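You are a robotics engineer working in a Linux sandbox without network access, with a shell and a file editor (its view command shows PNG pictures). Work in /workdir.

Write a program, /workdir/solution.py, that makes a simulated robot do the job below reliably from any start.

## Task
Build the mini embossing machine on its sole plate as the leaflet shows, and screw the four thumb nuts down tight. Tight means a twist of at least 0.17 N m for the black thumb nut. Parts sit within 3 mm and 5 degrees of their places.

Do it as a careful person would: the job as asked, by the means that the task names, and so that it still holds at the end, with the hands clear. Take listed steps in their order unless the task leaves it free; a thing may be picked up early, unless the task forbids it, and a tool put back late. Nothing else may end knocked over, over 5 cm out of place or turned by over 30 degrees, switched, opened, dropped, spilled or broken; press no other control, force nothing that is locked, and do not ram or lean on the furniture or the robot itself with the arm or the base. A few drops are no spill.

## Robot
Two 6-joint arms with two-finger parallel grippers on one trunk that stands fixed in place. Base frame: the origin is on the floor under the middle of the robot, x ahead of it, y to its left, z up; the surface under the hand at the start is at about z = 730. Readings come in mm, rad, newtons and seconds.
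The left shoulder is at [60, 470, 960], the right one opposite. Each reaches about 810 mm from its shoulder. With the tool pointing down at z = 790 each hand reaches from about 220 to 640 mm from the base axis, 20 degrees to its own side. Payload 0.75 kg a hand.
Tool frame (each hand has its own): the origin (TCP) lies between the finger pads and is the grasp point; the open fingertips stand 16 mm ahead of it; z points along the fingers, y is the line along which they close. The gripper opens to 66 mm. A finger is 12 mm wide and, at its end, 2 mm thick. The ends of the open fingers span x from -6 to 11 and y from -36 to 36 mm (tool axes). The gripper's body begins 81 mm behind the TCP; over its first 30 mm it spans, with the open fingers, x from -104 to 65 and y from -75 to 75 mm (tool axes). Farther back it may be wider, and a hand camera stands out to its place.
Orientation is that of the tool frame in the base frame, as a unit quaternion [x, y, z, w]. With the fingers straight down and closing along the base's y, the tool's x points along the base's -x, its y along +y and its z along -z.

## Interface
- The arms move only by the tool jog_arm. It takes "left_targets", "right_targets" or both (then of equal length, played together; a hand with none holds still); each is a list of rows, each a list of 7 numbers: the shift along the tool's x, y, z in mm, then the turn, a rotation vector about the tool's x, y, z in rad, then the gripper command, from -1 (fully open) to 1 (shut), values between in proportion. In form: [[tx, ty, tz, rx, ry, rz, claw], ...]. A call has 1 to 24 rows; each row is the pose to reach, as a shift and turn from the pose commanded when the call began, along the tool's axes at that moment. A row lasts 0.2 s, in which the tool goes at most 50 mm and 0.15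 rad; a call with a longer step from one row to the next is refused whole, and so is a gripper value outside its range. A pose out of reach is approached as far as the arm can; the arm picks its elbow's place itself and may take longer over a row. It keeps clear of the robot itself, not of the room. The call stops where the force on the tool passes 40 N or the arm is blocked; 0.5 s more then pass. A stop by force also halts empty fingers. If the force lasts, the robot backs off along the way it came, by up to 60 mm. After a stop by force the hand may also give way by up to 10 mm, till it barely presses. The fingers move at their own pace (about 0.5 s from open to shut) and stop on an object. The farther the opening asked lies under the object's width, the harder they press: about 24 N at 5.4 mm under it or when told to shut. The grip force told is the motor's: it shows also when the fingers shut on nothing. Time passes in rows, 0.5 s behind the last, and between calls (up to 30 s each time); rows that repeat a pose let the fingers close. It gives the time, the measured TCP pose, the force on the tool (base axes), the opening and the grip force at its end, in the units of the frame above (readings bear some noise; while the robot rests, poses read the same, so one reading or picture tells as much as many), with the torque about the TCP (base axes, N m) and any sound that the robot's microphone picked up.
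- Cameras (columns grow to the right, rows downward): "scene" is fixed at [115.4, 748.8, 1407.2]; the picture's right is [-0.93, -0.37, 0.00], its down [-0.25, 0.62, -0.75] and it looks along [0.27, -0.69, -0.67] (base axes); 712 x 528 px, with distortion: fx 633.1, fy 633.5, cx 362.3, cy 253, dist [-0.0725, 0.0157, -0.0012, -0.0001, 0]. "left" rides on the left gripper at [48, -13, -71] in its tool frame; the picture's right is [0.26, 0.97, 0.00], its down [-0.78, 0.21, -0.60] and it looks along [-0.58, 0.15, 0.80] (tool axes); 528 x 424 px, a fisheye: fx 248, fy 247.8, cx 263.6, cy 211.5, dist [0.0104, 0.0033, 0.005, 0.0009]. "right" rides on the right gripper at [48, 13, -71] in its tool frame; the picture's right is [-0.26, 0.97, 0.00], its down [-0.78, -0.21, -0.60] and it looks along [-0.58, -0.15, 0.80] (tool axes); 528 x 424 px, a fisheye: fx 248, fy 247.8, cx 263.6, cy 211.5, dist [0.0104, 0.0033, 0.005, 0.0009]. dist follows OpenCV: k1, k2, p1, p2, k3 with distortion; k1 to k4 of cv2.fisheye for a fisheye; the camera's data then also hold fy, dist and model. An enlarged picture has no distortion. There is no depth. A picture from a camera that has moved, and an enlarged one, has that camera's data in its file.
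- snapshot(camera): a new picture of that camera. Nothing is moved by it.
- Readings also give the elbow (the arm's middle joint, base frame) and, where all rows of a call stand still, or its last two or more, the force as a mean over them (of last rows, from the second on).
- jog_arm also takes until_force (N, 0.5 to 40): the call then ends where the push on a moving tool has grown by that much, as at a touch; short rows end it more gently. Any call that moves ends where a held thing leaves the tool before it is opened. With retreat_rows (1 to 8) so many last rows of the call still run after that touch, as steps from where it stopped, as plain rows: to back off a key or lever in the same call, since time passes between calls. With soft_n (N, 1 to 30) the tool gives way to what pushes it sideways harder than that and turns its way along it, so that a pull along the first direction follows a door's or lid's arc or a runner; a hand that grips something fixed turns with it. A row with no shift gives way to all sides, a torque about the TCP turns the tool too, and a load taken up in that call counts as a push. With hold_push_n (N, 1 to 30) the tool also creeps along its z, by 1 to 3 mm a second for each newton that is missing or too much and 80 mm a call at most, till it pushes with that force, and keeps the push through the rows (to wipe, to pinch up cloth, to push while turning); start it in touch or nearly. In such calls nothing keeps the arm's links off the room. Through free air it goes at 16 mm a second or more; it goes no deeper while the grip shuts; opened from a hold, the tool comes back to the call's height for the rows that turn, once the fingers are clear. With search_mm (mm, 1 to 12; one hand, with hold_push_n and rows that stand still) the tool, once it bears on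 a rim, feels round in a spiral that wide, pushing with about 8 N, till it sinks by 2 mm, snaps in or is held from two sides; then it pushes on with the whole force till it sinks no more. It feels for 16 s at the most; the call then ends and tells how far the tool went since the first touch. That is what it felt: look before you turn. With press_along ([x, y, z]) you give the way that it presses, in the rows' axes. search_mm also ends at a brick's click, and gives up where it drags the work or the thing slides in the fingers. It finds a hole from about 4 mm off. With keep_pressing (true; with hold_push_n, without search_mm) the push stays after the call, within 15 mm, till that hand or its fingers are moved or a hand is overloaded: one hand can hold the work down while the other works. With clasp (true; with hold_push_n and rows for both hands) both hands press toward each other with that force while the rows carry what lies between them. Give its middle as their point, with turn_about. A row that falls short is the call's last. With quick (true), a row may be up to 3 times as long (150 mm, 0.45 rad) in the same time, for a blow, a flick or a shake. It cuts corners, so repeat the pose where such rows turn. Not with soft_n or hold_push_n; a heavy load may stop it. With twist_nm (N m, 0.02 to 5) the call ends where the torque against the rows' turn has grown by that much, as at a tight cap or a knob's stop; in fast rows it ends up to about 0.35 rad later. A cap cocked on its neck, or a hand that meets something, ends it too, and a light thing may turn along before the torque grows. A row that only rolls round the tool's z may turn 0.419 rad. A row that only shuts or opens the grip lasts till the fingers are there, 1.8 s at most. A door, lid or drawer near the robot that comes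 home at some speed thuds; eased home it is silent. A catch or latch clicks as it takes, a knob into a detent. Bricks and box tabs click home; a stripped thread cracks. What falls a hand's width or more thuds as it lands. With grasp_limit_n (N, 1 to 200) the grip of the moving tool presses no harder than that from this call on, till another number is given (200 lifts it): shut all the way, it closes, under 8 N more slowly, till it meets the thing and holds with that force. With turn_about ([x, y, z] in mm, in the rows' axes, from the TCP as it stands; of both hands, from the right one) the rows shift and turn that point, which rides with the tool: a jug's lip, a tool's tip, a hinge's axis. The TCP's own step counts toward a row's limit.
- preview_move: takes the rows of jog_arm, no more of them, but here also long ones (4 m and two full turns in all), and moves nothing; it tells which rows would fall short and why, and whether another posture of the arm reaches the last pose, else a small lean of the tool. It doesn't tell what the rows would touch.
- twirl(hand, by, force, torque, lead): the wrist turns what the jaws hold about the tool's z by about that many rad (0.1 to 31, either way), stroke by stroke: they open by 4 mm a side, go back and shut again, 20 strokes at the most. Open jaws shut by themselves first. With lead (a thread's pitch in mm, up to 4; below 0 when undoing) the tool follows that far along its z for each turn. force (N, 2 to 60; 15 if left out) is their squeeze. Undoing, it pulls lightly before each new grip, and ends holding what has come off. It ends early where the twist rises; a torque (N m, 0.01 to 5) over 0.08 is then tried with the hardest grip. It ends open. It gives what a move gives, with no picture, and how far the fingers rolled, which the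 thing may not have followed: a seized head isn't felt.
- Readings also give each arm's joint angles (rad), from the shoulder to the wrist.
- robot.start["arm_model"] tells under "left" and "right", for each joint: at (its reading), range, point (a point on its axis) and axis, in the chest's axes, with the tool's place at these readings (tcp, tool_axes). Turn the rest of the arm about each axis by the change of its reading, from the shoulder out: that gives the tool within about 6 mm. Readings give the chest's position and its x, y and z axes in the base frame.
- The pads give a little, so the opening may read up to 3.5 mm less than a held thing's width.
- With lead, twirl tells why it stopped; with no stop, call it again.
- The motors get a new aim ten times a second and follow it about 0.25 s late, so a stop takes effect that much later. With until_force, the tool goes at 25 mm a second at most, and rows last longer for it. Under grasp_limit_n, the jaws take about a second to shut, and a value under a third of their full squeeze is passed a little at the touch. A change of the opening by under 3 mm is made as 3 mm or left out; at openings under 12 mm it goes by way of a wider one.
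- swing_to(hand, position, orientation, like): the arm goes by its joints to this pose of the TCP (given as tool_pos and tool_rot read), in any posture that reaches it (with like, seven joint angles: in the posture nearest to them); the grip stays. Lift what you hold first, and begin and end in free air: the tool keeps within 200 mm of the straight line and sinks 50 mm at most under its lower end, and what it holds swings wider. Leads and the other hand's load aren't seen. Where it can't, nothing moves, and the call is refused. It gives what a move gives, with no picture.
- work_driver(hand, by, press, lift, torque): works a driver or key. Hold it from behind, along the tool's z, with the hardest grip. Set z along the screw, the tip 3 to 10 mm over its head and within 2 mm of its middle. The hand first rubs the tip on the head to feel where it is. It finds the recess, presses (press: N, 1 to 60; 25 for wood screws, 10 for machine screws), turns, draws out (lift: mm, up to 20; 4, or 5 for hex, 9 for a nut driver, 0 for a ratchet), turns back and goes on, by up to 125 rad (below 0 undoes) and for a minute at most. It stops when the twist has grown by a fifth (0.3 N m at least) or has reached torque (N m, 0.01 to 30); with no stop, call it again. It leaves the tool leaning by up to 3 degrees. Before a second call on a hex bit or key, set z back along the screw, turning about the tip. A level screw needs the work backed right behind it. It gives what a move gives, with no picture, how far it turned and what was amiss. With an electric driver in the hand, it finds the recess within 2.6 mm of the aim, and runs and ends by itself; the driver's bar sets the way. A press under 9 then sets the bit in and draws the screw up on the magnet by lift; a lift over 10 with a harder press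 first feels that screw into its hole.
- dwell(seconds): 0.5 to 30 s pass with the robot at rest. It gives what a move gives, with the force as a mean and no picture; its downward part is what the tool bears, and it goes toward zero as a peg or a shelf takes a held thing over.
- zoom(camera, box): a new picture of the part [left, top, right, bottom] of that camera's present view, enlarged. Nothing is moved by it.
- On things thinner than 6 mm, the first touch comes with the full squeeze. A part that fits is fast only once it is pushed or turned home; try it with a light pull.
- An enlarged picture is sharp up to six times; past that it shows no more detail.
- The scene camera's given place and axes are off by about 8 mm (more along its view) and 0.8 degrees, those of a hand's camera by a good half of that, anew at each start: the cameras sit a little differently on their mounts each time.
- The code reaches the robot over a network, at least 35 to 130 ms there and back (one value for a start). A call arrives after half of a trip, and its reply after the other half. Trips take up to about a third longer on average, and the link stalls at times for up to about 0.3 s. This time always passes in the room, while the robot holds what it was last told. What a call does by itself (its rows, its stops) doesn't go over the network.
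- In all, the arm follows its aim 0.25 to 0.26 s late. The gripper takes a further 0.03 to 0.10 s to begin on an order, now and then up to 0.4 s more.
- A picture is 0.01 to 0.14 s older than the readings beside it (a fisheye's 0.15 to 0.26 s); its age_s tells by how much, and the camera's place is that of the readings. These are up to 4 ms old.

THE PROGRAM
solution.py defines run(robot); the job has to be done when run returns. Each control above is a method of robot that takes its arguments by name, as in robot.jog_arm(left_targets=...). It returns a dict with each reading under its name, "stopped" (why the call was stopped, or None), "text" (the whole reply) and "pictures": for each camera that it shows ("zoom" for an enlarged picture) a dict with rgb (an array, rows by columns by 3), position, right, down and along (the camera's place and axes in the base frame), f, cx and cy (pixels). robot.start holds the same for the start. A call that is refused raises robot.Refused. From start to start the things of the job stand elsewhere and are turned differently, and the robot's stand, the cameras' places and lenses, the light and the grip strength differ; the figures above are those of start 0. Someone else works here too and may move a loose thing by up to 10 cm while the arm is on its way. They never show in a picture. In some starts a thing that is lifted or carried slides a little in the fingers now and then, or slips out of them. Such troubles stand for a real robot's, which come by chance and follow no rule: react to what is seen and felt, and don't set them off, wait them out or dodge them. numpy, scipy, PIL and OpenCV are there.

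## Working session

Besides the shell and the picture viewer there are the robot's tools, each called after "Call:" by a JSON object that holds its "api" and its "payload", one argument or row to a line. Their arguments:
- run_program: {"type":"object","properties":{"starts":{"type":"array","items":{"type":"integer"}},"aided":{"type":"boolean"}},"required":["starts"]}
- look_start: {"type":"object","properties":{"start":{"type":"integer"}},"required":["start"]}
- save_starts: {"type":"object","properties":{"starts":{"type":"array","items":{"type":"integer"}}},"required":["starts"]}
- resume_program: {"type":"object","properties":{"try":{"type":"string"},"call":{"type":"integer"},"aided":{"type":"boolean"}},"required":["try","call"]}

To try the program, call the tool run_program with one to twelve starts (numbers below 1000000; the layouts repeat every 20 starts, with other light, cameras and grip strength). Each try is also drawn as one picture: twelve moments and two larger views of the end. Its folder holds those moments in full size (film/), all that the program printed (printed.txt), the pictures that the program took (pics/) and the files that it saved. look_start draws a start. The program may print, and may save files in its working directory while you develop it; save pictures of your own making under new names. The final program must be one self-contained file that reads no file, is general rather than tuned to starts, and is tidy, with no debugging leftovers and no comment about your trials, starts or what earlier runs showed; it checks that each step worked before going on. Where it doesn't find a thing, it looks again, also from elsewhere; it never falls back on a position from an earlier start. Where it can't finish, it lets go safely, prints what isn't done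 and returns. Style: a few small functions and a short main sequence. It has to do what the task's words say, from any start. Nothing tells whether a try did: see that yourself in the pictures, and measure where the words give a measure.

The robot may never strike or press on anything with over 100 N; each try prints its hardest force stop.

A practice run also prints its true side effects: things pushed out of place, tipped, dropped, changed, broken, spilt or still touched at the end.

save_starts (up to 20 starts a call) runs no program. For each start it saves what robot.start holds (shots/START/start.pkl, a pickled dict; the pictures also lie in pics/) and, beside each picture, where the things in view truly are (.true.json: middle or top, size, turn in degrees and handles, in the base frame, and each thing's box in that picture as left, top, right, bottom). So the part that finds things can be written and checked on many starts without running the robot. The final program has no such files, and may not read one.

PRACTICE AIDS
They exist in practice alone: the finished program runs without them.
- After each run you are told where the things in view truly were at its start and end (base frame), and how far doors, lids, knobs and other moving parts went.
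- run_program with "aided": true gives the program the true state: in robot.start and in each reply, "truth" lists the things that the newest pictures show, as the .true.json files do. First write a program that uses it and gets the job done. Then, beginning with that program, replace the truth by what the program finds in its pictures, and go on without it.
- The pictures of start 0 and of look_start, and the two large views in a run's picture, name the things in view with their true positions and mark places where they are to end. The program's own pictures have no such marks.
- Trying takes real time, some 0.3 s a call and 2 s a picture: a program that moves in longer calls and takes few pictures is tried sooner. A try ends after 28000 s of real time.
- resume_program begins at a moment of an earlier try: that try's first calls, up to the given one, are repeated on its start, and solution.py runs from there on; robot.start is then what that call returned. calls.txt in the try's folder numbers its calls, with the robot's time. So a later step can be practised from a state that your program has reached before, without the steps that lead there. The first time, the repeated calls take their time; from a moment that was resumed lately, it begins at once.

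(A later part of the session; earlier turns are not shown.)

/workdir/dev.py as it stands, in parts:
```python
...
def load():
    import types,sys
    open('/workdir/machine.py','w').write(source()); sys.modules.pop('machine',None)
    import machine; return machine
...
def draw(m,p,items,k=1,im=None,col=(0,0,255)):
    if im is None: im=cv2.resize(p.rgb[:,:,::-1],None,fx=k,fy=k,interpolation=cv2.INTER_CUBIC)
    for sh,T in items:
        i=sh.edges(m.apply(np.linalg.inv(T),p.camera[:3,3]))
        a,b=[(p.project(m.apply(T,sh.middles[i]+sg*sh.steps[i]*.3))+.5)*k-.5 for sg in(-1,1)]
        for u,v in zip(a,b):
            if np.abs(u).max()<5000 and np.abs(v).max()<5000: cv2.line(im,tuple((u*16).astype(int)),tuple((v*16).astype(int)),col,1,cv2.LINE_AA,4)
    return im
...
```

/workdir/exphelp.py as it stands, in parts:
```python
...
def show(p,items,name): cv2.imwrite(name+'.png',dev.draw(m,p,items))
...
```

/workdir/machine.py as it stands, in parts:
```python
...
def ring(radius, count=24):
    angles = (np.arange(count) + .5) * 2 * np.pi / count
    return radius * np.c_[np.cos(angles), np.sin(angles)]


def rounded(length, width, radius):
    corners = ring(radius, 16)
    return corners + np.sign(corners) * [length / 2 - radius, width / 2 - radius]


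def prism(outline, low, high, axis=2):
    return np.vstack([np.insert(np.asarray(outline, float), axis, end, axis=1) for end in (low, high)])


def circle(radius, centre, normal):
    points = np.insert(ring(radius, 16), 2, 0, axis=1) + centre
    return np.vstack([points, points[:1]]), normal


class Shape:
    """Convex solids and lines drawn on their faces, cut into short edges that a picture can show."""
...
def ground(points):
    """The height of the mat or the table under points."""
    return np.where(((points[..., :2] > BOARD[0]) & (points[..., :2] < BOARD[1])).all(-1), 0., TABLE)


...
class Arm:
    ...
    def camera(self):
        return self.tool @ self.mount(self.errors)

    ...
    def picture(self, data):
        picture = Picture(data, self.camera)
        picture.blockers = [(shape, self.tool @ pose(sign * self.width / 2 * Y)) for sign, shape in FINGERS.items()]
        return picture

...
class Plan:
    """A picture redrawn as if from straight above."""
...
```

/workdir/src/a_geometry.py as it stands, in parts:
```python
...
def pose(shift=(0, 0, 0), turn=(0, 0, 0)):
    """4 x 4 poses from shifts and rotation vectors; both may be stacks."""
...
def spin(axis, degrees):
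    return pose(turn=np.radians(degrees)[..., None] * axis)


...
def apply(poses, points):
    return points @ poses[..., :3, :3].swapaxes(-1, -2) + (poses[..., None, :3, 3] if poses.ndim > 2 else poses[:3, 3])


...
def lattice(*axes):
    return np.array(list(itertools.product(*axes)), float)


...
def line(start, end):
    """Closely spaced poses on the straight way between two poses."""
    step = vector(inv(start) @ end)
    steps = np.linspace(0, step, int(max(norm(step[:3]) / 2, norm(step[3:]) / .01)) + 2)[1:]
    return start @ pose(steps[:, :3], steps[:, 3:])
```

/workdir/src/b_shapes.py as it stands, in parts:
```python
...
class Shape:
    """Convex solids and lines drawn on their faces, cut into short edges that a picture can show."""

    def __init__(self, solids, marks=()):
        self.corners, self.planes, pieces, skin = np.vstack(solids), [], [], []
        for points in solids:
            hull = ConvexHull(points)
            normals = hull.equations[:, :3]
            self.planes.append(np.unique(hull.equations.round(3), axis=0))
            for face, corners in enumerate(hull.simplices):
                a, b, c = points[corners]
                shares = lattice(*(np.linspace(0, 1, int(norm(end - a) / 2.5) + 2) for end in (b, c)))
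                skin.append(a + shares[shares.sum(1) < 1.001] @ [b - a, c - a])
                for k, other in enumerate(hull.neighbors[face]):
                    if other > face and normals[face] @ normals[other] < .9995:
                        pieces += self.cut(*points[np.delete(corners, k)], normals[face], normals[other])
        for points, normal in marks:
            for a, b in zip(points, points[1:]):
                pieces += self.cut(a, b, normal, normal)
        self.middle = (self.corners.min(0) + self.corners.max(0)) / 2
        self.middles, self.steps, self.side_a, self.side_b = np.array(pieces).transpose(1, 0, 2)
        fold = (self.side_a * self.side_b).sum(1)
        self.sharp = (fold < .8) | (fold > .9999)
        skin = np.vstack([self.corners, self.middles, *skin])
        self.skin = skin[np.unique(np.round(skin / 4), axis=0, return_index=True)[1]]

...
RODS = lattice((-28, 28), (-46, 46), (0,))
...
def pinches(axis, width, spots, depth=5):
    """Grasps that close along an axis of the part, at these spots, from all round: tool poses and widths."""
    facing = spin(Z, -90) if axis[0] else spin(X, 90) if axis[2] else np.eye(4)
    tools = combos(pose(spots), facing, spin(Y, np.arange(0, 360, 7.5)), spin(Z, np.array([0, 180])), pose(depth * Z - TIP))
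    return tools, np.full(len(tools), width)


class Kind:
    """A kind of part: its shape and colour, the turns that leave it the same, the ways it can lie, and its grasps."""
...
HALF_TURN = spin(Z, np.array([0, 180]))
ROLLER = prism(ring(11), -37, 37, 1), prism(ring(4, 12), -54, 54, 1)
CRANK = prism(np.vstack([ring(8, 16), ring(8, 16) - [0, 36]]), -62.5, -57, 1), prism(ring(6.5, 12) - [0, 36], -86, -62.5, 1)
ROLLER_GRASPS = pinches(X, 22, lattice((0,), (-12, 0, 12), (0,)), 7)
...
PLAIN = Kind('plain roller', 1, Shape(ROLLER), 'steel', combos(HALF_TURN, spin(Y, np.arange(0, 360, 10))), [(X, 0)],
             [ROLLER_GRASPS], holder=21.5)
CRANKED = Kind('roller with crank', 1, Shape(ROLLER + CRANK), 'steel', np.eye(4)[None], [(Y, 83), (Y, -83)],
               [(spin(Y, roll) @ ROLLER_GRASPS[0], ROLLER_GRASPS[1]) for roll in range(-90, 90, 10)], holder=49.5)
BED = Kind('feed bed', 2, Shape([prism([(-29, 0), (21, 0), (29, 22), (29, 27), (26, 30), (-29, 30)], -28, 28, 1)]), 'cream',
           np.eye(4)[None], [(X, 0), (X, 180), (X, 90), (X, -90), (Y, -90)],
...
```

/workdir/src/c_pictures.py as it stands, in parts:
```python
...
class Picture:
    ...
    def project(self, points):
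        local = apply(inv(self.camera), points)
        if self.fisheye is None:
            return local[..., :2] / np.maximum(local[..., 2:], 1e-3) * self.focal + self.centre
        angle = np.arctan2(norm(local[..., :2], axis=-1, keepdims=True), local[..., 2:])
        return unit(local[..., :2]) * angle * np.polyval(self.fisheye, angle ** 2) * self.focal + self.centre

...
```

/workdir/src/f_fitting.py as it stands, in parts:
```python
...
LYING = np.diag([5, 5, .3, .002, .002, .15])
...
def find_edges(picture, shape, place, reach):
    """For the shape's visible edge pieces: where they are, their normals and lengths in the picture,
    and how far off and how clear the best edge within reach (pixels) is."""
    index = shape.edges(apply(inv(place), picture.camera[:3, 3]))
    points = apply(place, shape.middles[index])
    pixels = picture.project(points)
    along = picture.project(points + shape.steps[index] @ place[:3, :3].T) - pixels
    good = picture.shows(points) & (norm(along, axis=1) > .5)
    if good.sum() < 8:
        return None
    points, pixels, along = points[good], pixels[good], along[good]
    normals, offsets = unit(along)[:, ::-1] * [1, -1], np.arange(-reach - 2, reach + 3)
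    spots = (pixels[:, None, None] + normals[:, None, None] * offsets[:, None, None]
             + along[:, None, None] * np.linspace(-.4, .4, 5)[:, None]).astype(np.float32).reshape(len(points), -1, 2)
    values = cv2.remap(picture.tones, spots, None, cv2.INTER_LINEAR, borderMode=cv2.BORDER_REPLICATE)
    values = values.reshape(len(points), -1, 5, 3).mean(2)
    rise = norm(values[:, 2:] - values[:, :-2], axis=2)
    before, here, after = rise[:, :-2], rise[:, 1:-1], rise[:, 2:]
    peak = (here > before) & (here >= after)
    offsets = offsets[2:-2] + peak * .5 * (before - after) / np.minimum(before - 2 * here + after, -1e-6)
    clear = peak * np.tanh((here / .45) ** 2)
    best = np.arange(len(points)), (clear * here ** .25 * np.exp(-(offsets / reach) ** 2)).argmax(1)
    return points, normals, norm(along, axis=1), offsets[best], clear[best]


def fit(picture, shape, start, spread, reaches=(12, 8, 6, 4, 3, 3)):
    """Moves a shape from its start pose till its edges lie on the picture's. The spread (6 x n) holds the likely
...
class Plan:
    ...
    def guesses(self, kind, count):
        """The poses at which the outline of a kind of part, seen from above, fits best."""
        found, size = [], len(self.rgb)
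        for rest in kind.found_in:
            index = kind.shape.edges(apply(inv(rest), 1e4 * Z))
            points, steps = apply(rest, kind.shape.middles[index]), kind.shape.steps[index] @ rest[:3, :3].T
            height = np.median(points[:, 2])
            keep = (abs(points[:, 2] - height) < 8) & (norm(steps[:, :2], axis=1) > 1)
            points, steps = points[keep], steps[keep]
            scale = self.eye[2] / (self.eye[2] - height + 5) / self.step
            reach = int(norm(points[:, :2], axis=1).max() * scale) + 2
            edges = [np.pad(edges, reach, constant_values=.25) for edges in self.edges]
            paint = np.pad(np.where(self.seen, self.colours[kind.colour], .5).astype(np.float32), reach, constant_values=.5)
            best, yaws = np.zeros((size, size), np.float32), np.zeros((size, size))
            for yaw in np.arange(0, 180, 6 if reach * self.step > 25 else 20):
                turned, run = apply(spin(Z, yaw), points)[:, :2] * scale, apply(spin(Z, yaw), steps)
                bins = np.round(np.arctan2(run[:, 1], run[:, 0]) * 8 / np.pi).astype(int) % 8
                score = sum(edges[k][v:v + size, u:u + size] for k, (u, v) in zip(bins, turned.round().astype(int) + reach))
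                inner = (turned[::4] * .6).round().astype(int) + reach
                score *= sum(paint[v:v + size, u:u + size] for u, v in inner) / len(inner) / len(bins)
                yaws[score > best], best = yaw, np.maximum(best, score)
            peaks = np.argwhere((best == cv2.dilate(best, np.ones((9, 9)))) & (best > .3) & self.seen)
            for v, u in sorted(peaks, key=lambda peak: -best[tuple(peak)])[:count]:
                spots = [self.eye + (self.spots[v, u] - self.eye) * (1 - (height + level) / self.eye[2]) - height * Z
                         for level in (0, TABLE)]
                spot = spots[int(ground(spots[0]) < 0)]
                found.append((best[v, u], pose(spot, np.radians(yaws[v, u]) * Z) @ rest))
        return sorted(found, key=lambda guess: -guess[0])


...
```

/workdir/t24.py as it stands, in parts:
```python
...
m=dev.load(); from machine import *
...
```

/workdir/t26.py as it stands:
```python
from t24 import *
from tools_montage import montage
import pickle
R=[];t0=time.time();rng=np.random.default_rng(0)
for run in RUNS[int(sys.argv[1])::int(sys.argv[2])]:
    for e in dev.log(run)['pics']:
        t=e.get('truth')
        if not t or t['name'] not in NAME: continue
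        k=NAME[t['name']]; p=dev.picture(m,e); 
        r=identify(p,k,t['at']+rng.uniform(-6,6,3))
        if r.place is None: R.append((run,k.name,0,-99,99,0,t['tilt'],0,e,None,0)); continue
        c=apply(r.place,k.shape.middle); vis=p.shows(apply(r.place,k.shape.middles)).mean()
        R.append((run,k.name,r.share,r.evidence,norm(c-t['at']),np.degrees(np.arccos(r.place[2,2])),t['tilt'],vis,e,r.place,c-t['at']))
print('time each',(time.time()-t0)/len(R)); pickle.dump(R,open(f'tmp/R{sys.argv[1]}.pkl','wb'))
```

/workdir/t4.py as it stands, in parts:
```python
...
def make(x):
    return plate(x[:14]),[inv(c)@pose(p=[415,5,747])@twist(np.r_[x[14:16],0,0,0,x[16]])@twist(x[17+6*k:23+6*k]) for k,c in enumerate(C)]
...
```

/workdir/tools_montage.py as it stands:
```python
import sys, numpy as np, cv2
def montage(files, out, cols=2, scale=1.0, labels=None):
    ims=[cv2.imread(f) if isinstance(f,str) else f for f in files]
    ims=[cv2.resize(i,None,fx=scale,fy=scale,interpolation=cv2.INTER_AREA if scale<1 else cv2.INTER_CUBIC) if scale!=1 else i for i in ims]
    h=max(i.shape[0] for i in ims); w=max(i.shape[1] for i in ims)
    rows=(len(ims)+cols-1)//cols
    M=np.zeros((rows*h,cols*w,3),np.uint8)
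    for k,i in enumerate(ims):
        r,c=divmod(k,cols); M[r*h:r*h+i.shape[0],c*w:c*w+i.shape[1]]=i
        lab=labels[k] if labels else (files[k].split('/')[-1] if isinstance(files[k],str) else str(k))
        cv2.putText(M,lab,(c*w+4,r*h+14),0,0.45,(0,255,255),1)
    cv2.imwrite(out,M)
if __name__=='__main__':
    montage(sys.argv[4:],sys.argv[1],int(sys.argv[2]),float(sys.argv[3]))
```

```bash
cd /workdir
cat > t28.py <<'EOF'
from t24 import *
from tools_montage import montage
import pickle
R=sum([pickle.load(open(f'tmp/R{i}.pkl','rb')) for i in (0,1)],[]); ims=[]
def truepose(k,t):
    yaw=t['yaw']+(0 if k is BED else 90); T=pose(t['at'])@spin(Z,yaw)@spin(X,t['tilt'] if k is NUT else 0)@pose(-k.shape.middle)
    if t['tilt'] in(0,180) and k in (BED,NUT): T[2,3]=ground(t['at'])+(21 if t['tilt'] else 0)
    return T
if __name__=='__main__':
  for k,sel,pick,half in ((NUT,0,(3,10,30),75),(NUT,180,(0,2),75),(BED,0,(0,3,7,9,12),170),(PLAIN,9,(0,1),215)):
    r=[x for x in R if x[1]==k.name and x[7]>.99 and x[6]==sel]
    for i in pick:
        e=r[i][8]; p=dev.picture(m,e); T=fit(p,k.shape,truepose(k,e['truth']),np.diag([1,1,.1,.001,.001,.02])).place
        c=p.project(apply(T,k.shape.middle)); s=380/2/half; im=dev.draw(m,p,[(k.shape,T)],k=s)
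        ims.append(cv2.getRectSubPix(im,(380,380),tuple(map(float,c*s))))
  montage(ims,'tmp/m.png',4,1)
EOF
python3 t28.py
```

```text
(no output)
```

View /workdir/tmp/m.png

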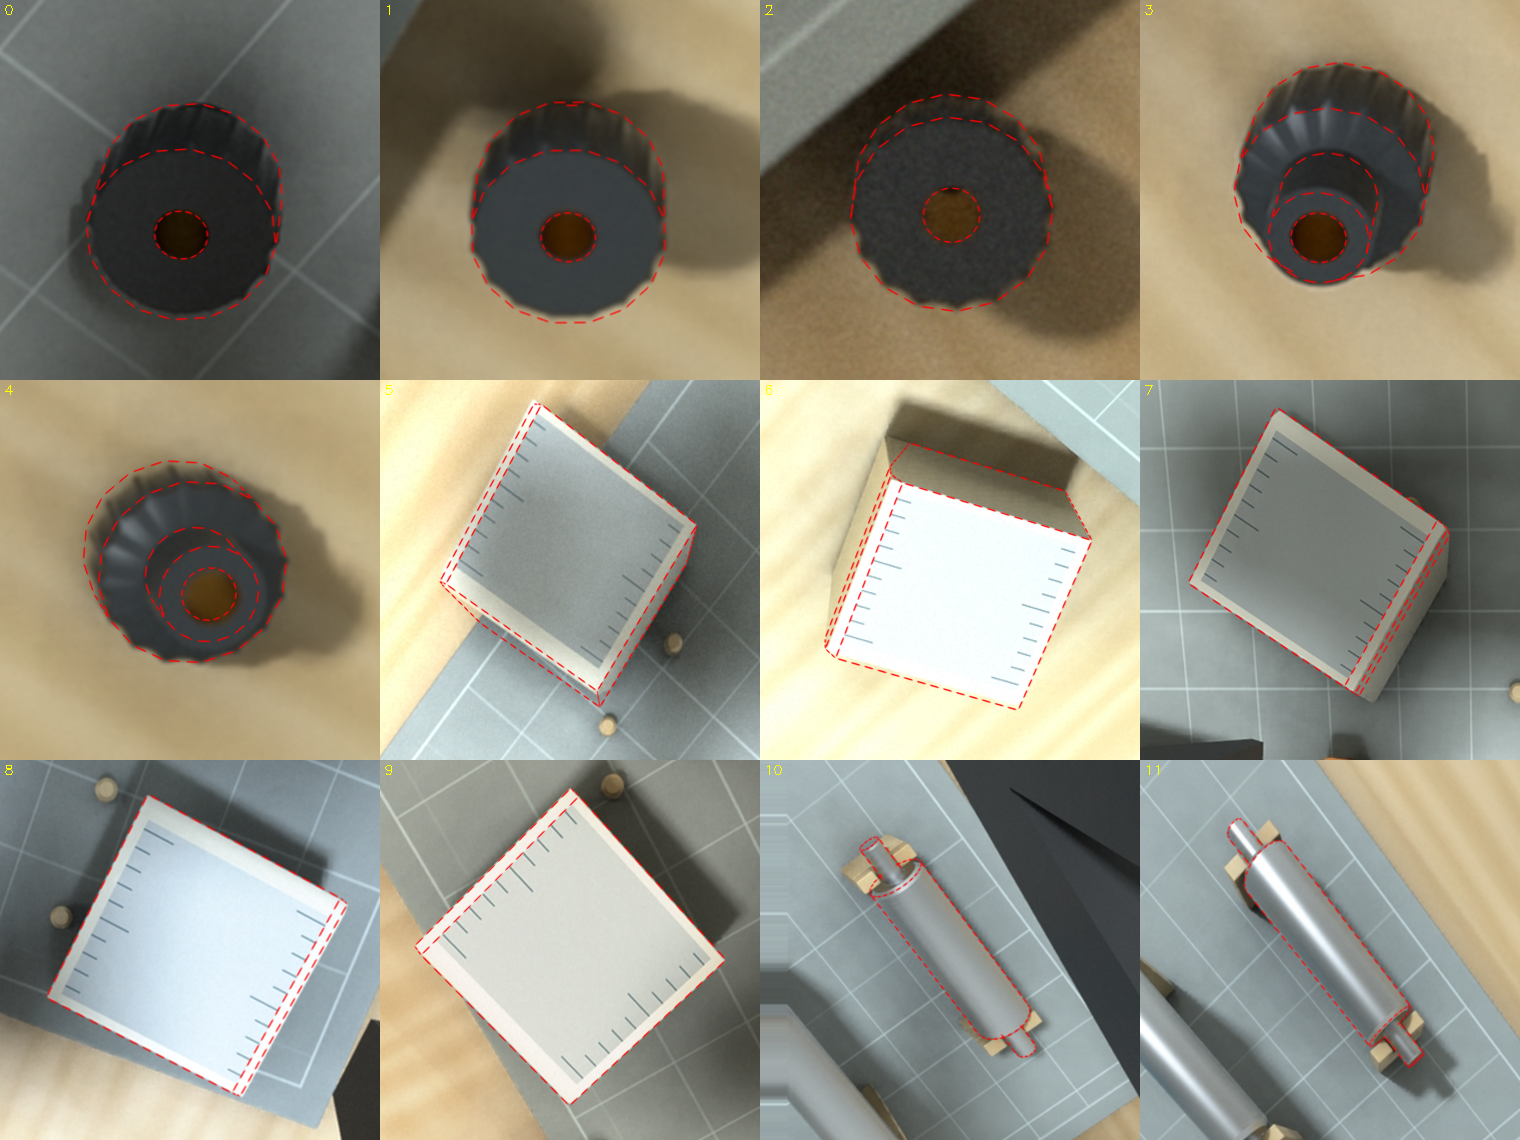

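```bash
cd /workdir && cat > t29.py <<'EOF'
from t28 import *
def search(name,make,x,steps,views,spread):
    def val(x):
        sh=make(**x); r=[fit(p,sh,T,spread,(5,3,3)) for p,T in views]; return np.mean([q.evidence for q in r]),np.mean([q.share for q in r])
    best=val(x); print(name,len(views),'start',np.round(best,3))
    for f in (1,.5,.25):
        for k in x:
            for sg in (1,-1):
                for _ in range(5):
                    y=dict(x); y[k]=x[k]+sg*steps*f; v=val(y)
                    if v[1]>best[1]+1e-4: best,x=v,y
                    else: break
    print('  ',{k:round(v,2) for k,v in x.items()},np.round(best,3)); return x
def views(k,sel,n,turns=(0,),sh=None,z=None):
    r=[x for x in R if x[1]==k.name and x[7]>.97 and x[6] in sel]; out=[]
    for x in r[::max(1,len(r)//n)]:
        p=dev.picture(m,x[8]); T=truepose(k,x[8]['truth'])
        if z is not None: T[2,3]=z
        out.append((p,max((fit(p,sh or k.shape,T@spin(Z,a),LYING) for a in turns),key=lambda q:q.evidence).place))
    return out
S=np.diag([1,1,.05,.001,.001,.02])
def nut(stem=6.4,top=11.2,side=11.7,low=11,high=20.3,bore=3.3): return Shape([prism(ring(stem,16),0,9),np.vstack([prism(ring(side,16),low,high),prism(ring(top,16),21,21),prism(ring(stem,16),8,8)])],[circle(bore,(0,0,21),Z),circle(bore,(0,0,0),-Z)])
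def nut2(stem=6.4,side=11.4,low=11,bore=3.3): return Shape([prism(ring(stem,16),0,9),np.vstack([prism(ring(side,16),low,21),prism(ring(stem,16),8,8)])],[circle(bore,(0,0,21),Z),circle(bore,(0,0,0),-Z)])
def roller(r=11,h=37,c=1,a=4,l=54,z=0): return Shape([np.vstack([prism(ring(r),-h+c,h-c,1),prism(ring(r-c),-h,h,1)])+z*Z,prism(ring(a,12),-l,l,1)+z*Z])
def crank(z=0,y0=57,y1=62.5,y2=86,r=8,q=6.5,d=36): return Shape([p+z*Z for p in (np.vstack([prism(ring(11),-36,36,1),prism(ring(10),-37,37,1)]),prism(ring(4,12),-57,54,1),prism(np.vstack([ring(r,16),ring(r,16)-[0,d]]),-y1,-y0,1),prism(ring(q,12)-[0,d],-y2,-y1,1))])
def hood(a=76,b=106,r=6,w=12,l=40,h=24,hr=4,z=0,q=3): return Shape([prism(rounded(a,b,r),0,6)+z*Z,prism(rounded(w,l,q),6,h)+z*Z],[circle(hr,rod+(6+z)*Z,Z) for rod in RODS])
def bed(x0=-26,x1=23.5,y=25,t0=-24,ty=24,short=4,long=8,top=26,foot=21,chin=22,brow=27):
    marks=[(np.array([[x0,-y,30],[x1,-y,30],[x1,y,30],[x0,y,30],[x0,-y,30]]),Z)]+[(np.array([[t0+5*k,s*ty,30],[t0+5*k,s*(ty-(long if k%5==4 else short)),30]]),Z) for k in range(10) for s in(-1,1)]
    return Shape([prism([(-29,0),(foot,0),(29,chin),(29,brow),(top,30),(-29,30)],-28,28,1)],marks)
import inspect
D=lambda f:{k:v.default for k,v in inspect.signature(f).parameters.items()}
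if sys.argv[1]=='a':
    V=views(NUT,(0,),12)+views(NUT,(180,),6); search('nut',nut,D(nut),.4,V,S); search('nut2',nut2,D(nut2),.4,V,S)
    search('roller',roller,D(roller),.5,views(PLAIN,(9,),12,z=21.5),S); search('crank',crank,D(crank),.6,views(CRANKED,(0,),10,z=49.5),S)
else:
    search('hood',hood,D(hood),.6,views(HOOD,(0,),8,z=9),S); search('bed',bed,D(bed),.6,views(BED,(0,),12,(0,90,180,270),bed()),S)
EOF
export OPENBLAS_NUM_THREADS=1; (timeout 550 python3 t29.py a > tmp/a.txt & sleep 3; timeout 550 python3 t29.py b; wait); cat tmp/a.txt
```

```text
hood 14 start [321.54   0.84]
   {'a': 76, 'b': 106, 'r': 0.75, 'w': 11.85, 'l': 38.05, 'h': 24, 'hr': 3.85, 'z': -0.9, 'q': 4.2} [371.58   0.92]
bed 12 start [130.33   0.56]
   {'x0': -26.15, 'x1': 23.35, 'y': 25.3, 't0': -23.4, 'ty': 25.5, 'short': 0.1, 'long': 2.75, 'top': 25.85, 'foot': 21, 'chin': 23.65, 'brow': 27.6} [164.05   0.65]
nut 22 start [84.16  0.84]
   {'stem': 6.7, 'top': 11.3, 'side': 11.6, 'low': 10.5, 'high': 20.3, 'bore': 3.3} [85.9   0.86]
nut2 22 start [67.07  0.82]
   {'stem': 6.6, 'side': 11.4, 'low': 10.2, 'bore': 3.3} [72.72  0.84]
roller 12 start [123.24   0.73]
   {'r': 10.75, 'h': 37.12, 'c': 1, 'a': 4.12, 'l': 53.5, 'z': 0.25} [141.04   0.78]
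crank 12 start [233.76   0.79]
   {'z': 0.75, 'y0': 56.55, 'y1': 62.35, 'y2': 86, 'r': 7.55, 'q': 6.5, 'd': 36.6} [244.99   0.82]
```

```bash
cd /workdir && python3 - <<'EOF'
p='/workdir/src/b_shapes.py'; s=open(p).read()
s=s.replace('''    """Convex solids and lines drawn on their faces, cut into short edges that a picture can show."""

    def __init__(self, solids, marks=()):''','''    """Convex solids, with outlines and thin dark ticks on their faces, cut into short edges that a picture can show."""

    def __init__(self, solids, marks=(), ticks=()):''')
s=s.replace('''        self.middle = (self''','''        self.thin = np.arange(len(pieces) + len(ticks)) >= len(pieces)
        pieces += [(middle, 4 * Y, Z, Z) for middle in ticks]
        self.middle = (self''')
s=s.replace('''        self.sharp = (fold < .8) | (fold > .9999)''','''        self.drawn = fold > .9999
        self.sharp = (fold < .8) | self.drawn''')
s=s.replace("ROLLER = prism(ring(11), -37, 37, 1), prism(ring(4, 12), -54, 54, 1)","ROLLER = np.vstack([prism(ring(10.8), -36, 36, 1), prism(ring(9.8), -37, 37, 1)]), prism(ring(4.1, 12), -53.7, 53.7, 1)")
s=s.replace("CRANK = prism(np.vstack([ring(8, 16), ring(8, 16) - [0, 36]]), -62.5, -57, 1), prism(ring(6.5, 12) - [0, 36], -86, -62.5, 1)","CRANK = (prism(np.vstack([ring(7.6, 16), ring(7.6, 16) - [0, 36.5]]), -62.3, -56.5, 1),\n         prism(ring(6.5, 12) - [0, 36.5], -86, -62.3, 1))")
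s=s.replace("holder=21.5","holder=21.8").replace("holder=49.5","holder=50")
a=s.index("BED = Kind"); b=s.index("KINDS =")
s=s[:a]+'''BED_SHAPE = Shape([prism([(-29, 0), (21, 0), (29, 23), (29, 27.4), (26, 30), (-29, 30)], -28, 28, 1)],
                  [(lattice((-26.1, 23.4), (-25.2, 25.2), (30,))[[0, 1, 3, 2, 0]], Z)],
                  [*lattice(range(-24, 22, 5), (-22, 22), (30,)), *lattice((-4, 21), (-18, 18), (30,))])
BED = Kind('feed bed', 2, BED_SHAPE, 'cream', np.eye(4)[None], [(X, 0), (X, 180), (X, 90), (X, -90), (Y, -90)],
           [pinches(Y, 56, lattice((-15, 0, 15), (0,), (9, 16, 23))), pinches(X, 58, lattice((0,), (-14, 0, 14), (25,)), 3),
            pinches(Z, 30, lattice((-15, 0, 12), (-15, 0, 15), (15,)))])
HOOD_SHAPE = Shape([prism(lattice((-38, 38), (-53, 53)), 0, 6), prism(rounded(12, 38, 4), 6, 24)],
                   [circle(3.9, rod + 6 * Z, Z) for rod in RODS])
HOOD = Kind('hood', 1, HOOD_SHAPE, 'teal', HALF_TURN, [(X, 0)], [pinches(X, 12, lattice((0,), (-9, 0, 9), (15, 18)))], holder=8.2)
NUT_SHAPE = Shape([prism(ring(6.6, 16), 0, 9),
                   np.vstack([prism(ring(11.6, 16), 10.5, 20.3), prism(ring(11.3, 16), 21, 21), prism(ring(6.6, 16), 8, 8)])],
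                  [circle(3.3, (0, 0, 21), Z), circle(3.3, (0, 0, 0), -Z)])
NUT = Kind('thumb nut', 4, NUT_SHAPE, 'black', spin(Z, np.arange(0, 360, 15)), [(X, 0), (X, 180), (X, 90), (X, 62)],
           [pinches(Y, 23, [[0, 0, 15.5]])])
'''+s[b:]
open(p,'w').write(s)
p='/workdir/src/f_fitting.py'; s=open(p).read()
s=s.replace('''    rise = norm(values[:, 2:] - values[:, :-2], axis=2)
''','''    rise = np.where(shape.thin[index[good], None], 3 * (values[:, 2:] + values[:, :-2] - 2 * values[:, 1:-1]).sum(2).clip(0),
                    norm(values[:, 2:] - values[:, :-2], axis=2))
''')
s=s.replace("keep = (abs(points[:, 2] - height) < 8) & (norm(steps[:, :2], axis=1) > 1)","keep = (abs(points[:, 2] - height) < 8) & (norm(steps[:, :2], axis=1) > .7) & ~kind.shape.drawn[index]")
open(p,'w').write(s)
EOF
cat > t30.py <<'EOF'
from t28 import *
r=[x for x in R if x[1]==BED.name and x[7]>.9 and x[6]==0]; ims=[]
for x in r:
    p=dev.picture(m,x[8]); T=truepose(BED,x[8]['truth']); q=[fit(p,BED.shape,T@spin(Z,a),LYING) for a in (90,270,0,180)]; print([int(v.evidence) for v in q],end=' ')
    T=max(q,key=lambda v:v.evidence).place; c=p.project(apply(T,BED.shape.middle)); s=1.35; ims.append(cv2.getRectSubPix(dev.draw(m,p,[(BED.shape,T)],k=s),(480,480),tuple(map(float,c*s))))
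montage(ims[1::7][:3],'tmp/m.png',3,1)
EOF
python3 t30.py
```

```text
[105, 79, 163, 139] [65, 39, 110, -4] [205, 21, 181, 142] [56, 48, 17, 10] [106, 139, 132, 134] [20, -38, 89, 70] [163, -25, 147, 151] [109, 58, 124, 150] [25, 18, 114, 142] [27, 0, 115, 152] [89, 38, 155, 137] [13, -1, 148, 118] [29, 12, 142, 135] [161, 110, 138, 98] [-26, -44, 64, 91] [83, 38, 20, 50] [88, -23, 101, 102] [49, 109, 103, 106] [156, -21, 106, 130] [64, 22, 149, 118] [39, 12, 63, 69] [105, 76, 138, 194] [-4, 29, 137, 125] [52, -11, 126, 169] [186, 63, 71, 72] [33, -4, 113, 115] 
```

View /workdir/tmp/m.png

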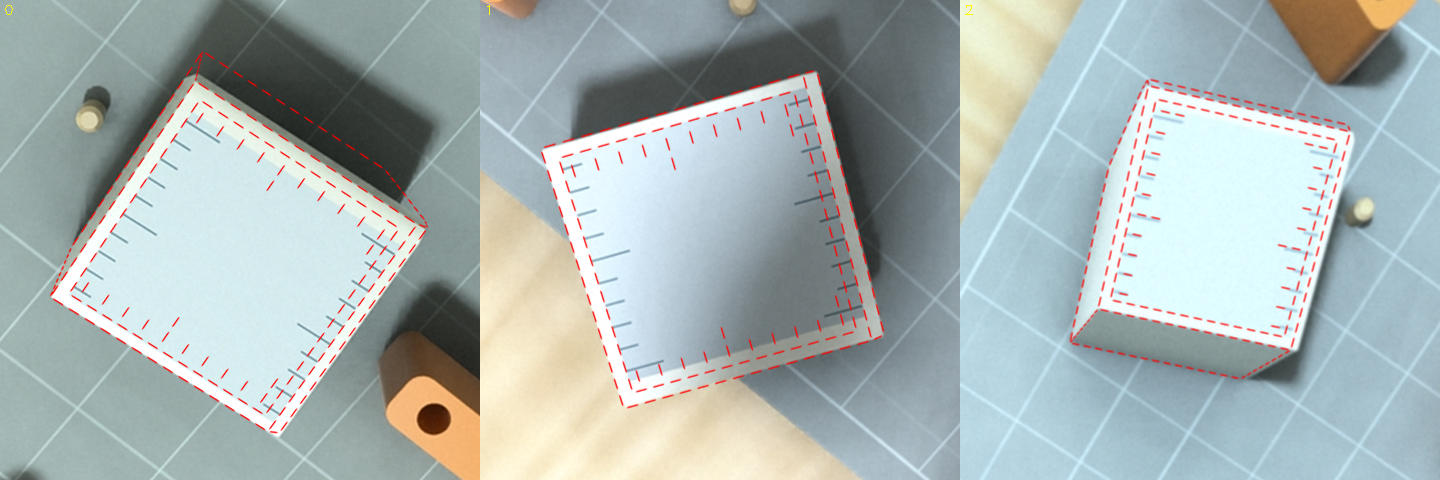

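```bash
cd /workdir && cat > t31.py <<'EOF'
from t28 import *
r=[x for x in R if x[1]==BED.name and x[7]>.9 and x[6]==0]; ims=[]
for i in (2,6,8,13,15,21):
    x=r[i]; p=dev.picture(m,x[8]); T=truepose(BED,x[8]['truth'])@spin(Z,90); n=480; s=6
    g=np.dstack([(np.indices((n,n)).T-n/2)/s,np.full((n,n),30.)]); im=cv2.remap(p.rgb[:,:,::-1].copy(),p.project(apply(T,g)).astype(np.float32),None,cv2.INTER_CUBIC)
    for k in range(-35,36,5):
        u=int(n/2+k*s); cv2.line(im,(u,n//2-(8 if k%10 else 16)),(u,n//2),(0,0,255)); cv2.line(im,(n//2,u),(n//2+(8 if k%10 else 16),u),(0,0,255))
    e=apply(inv(T),p.camera[:3,3]); cv2.putText(im,str(e.round()),(120,14),0,.5,(0,0,255)); ims.append(im)
montage(ims,'tmp/m.png',3,1)
EOF
python3 t31.py
```

```text
(no output)
```

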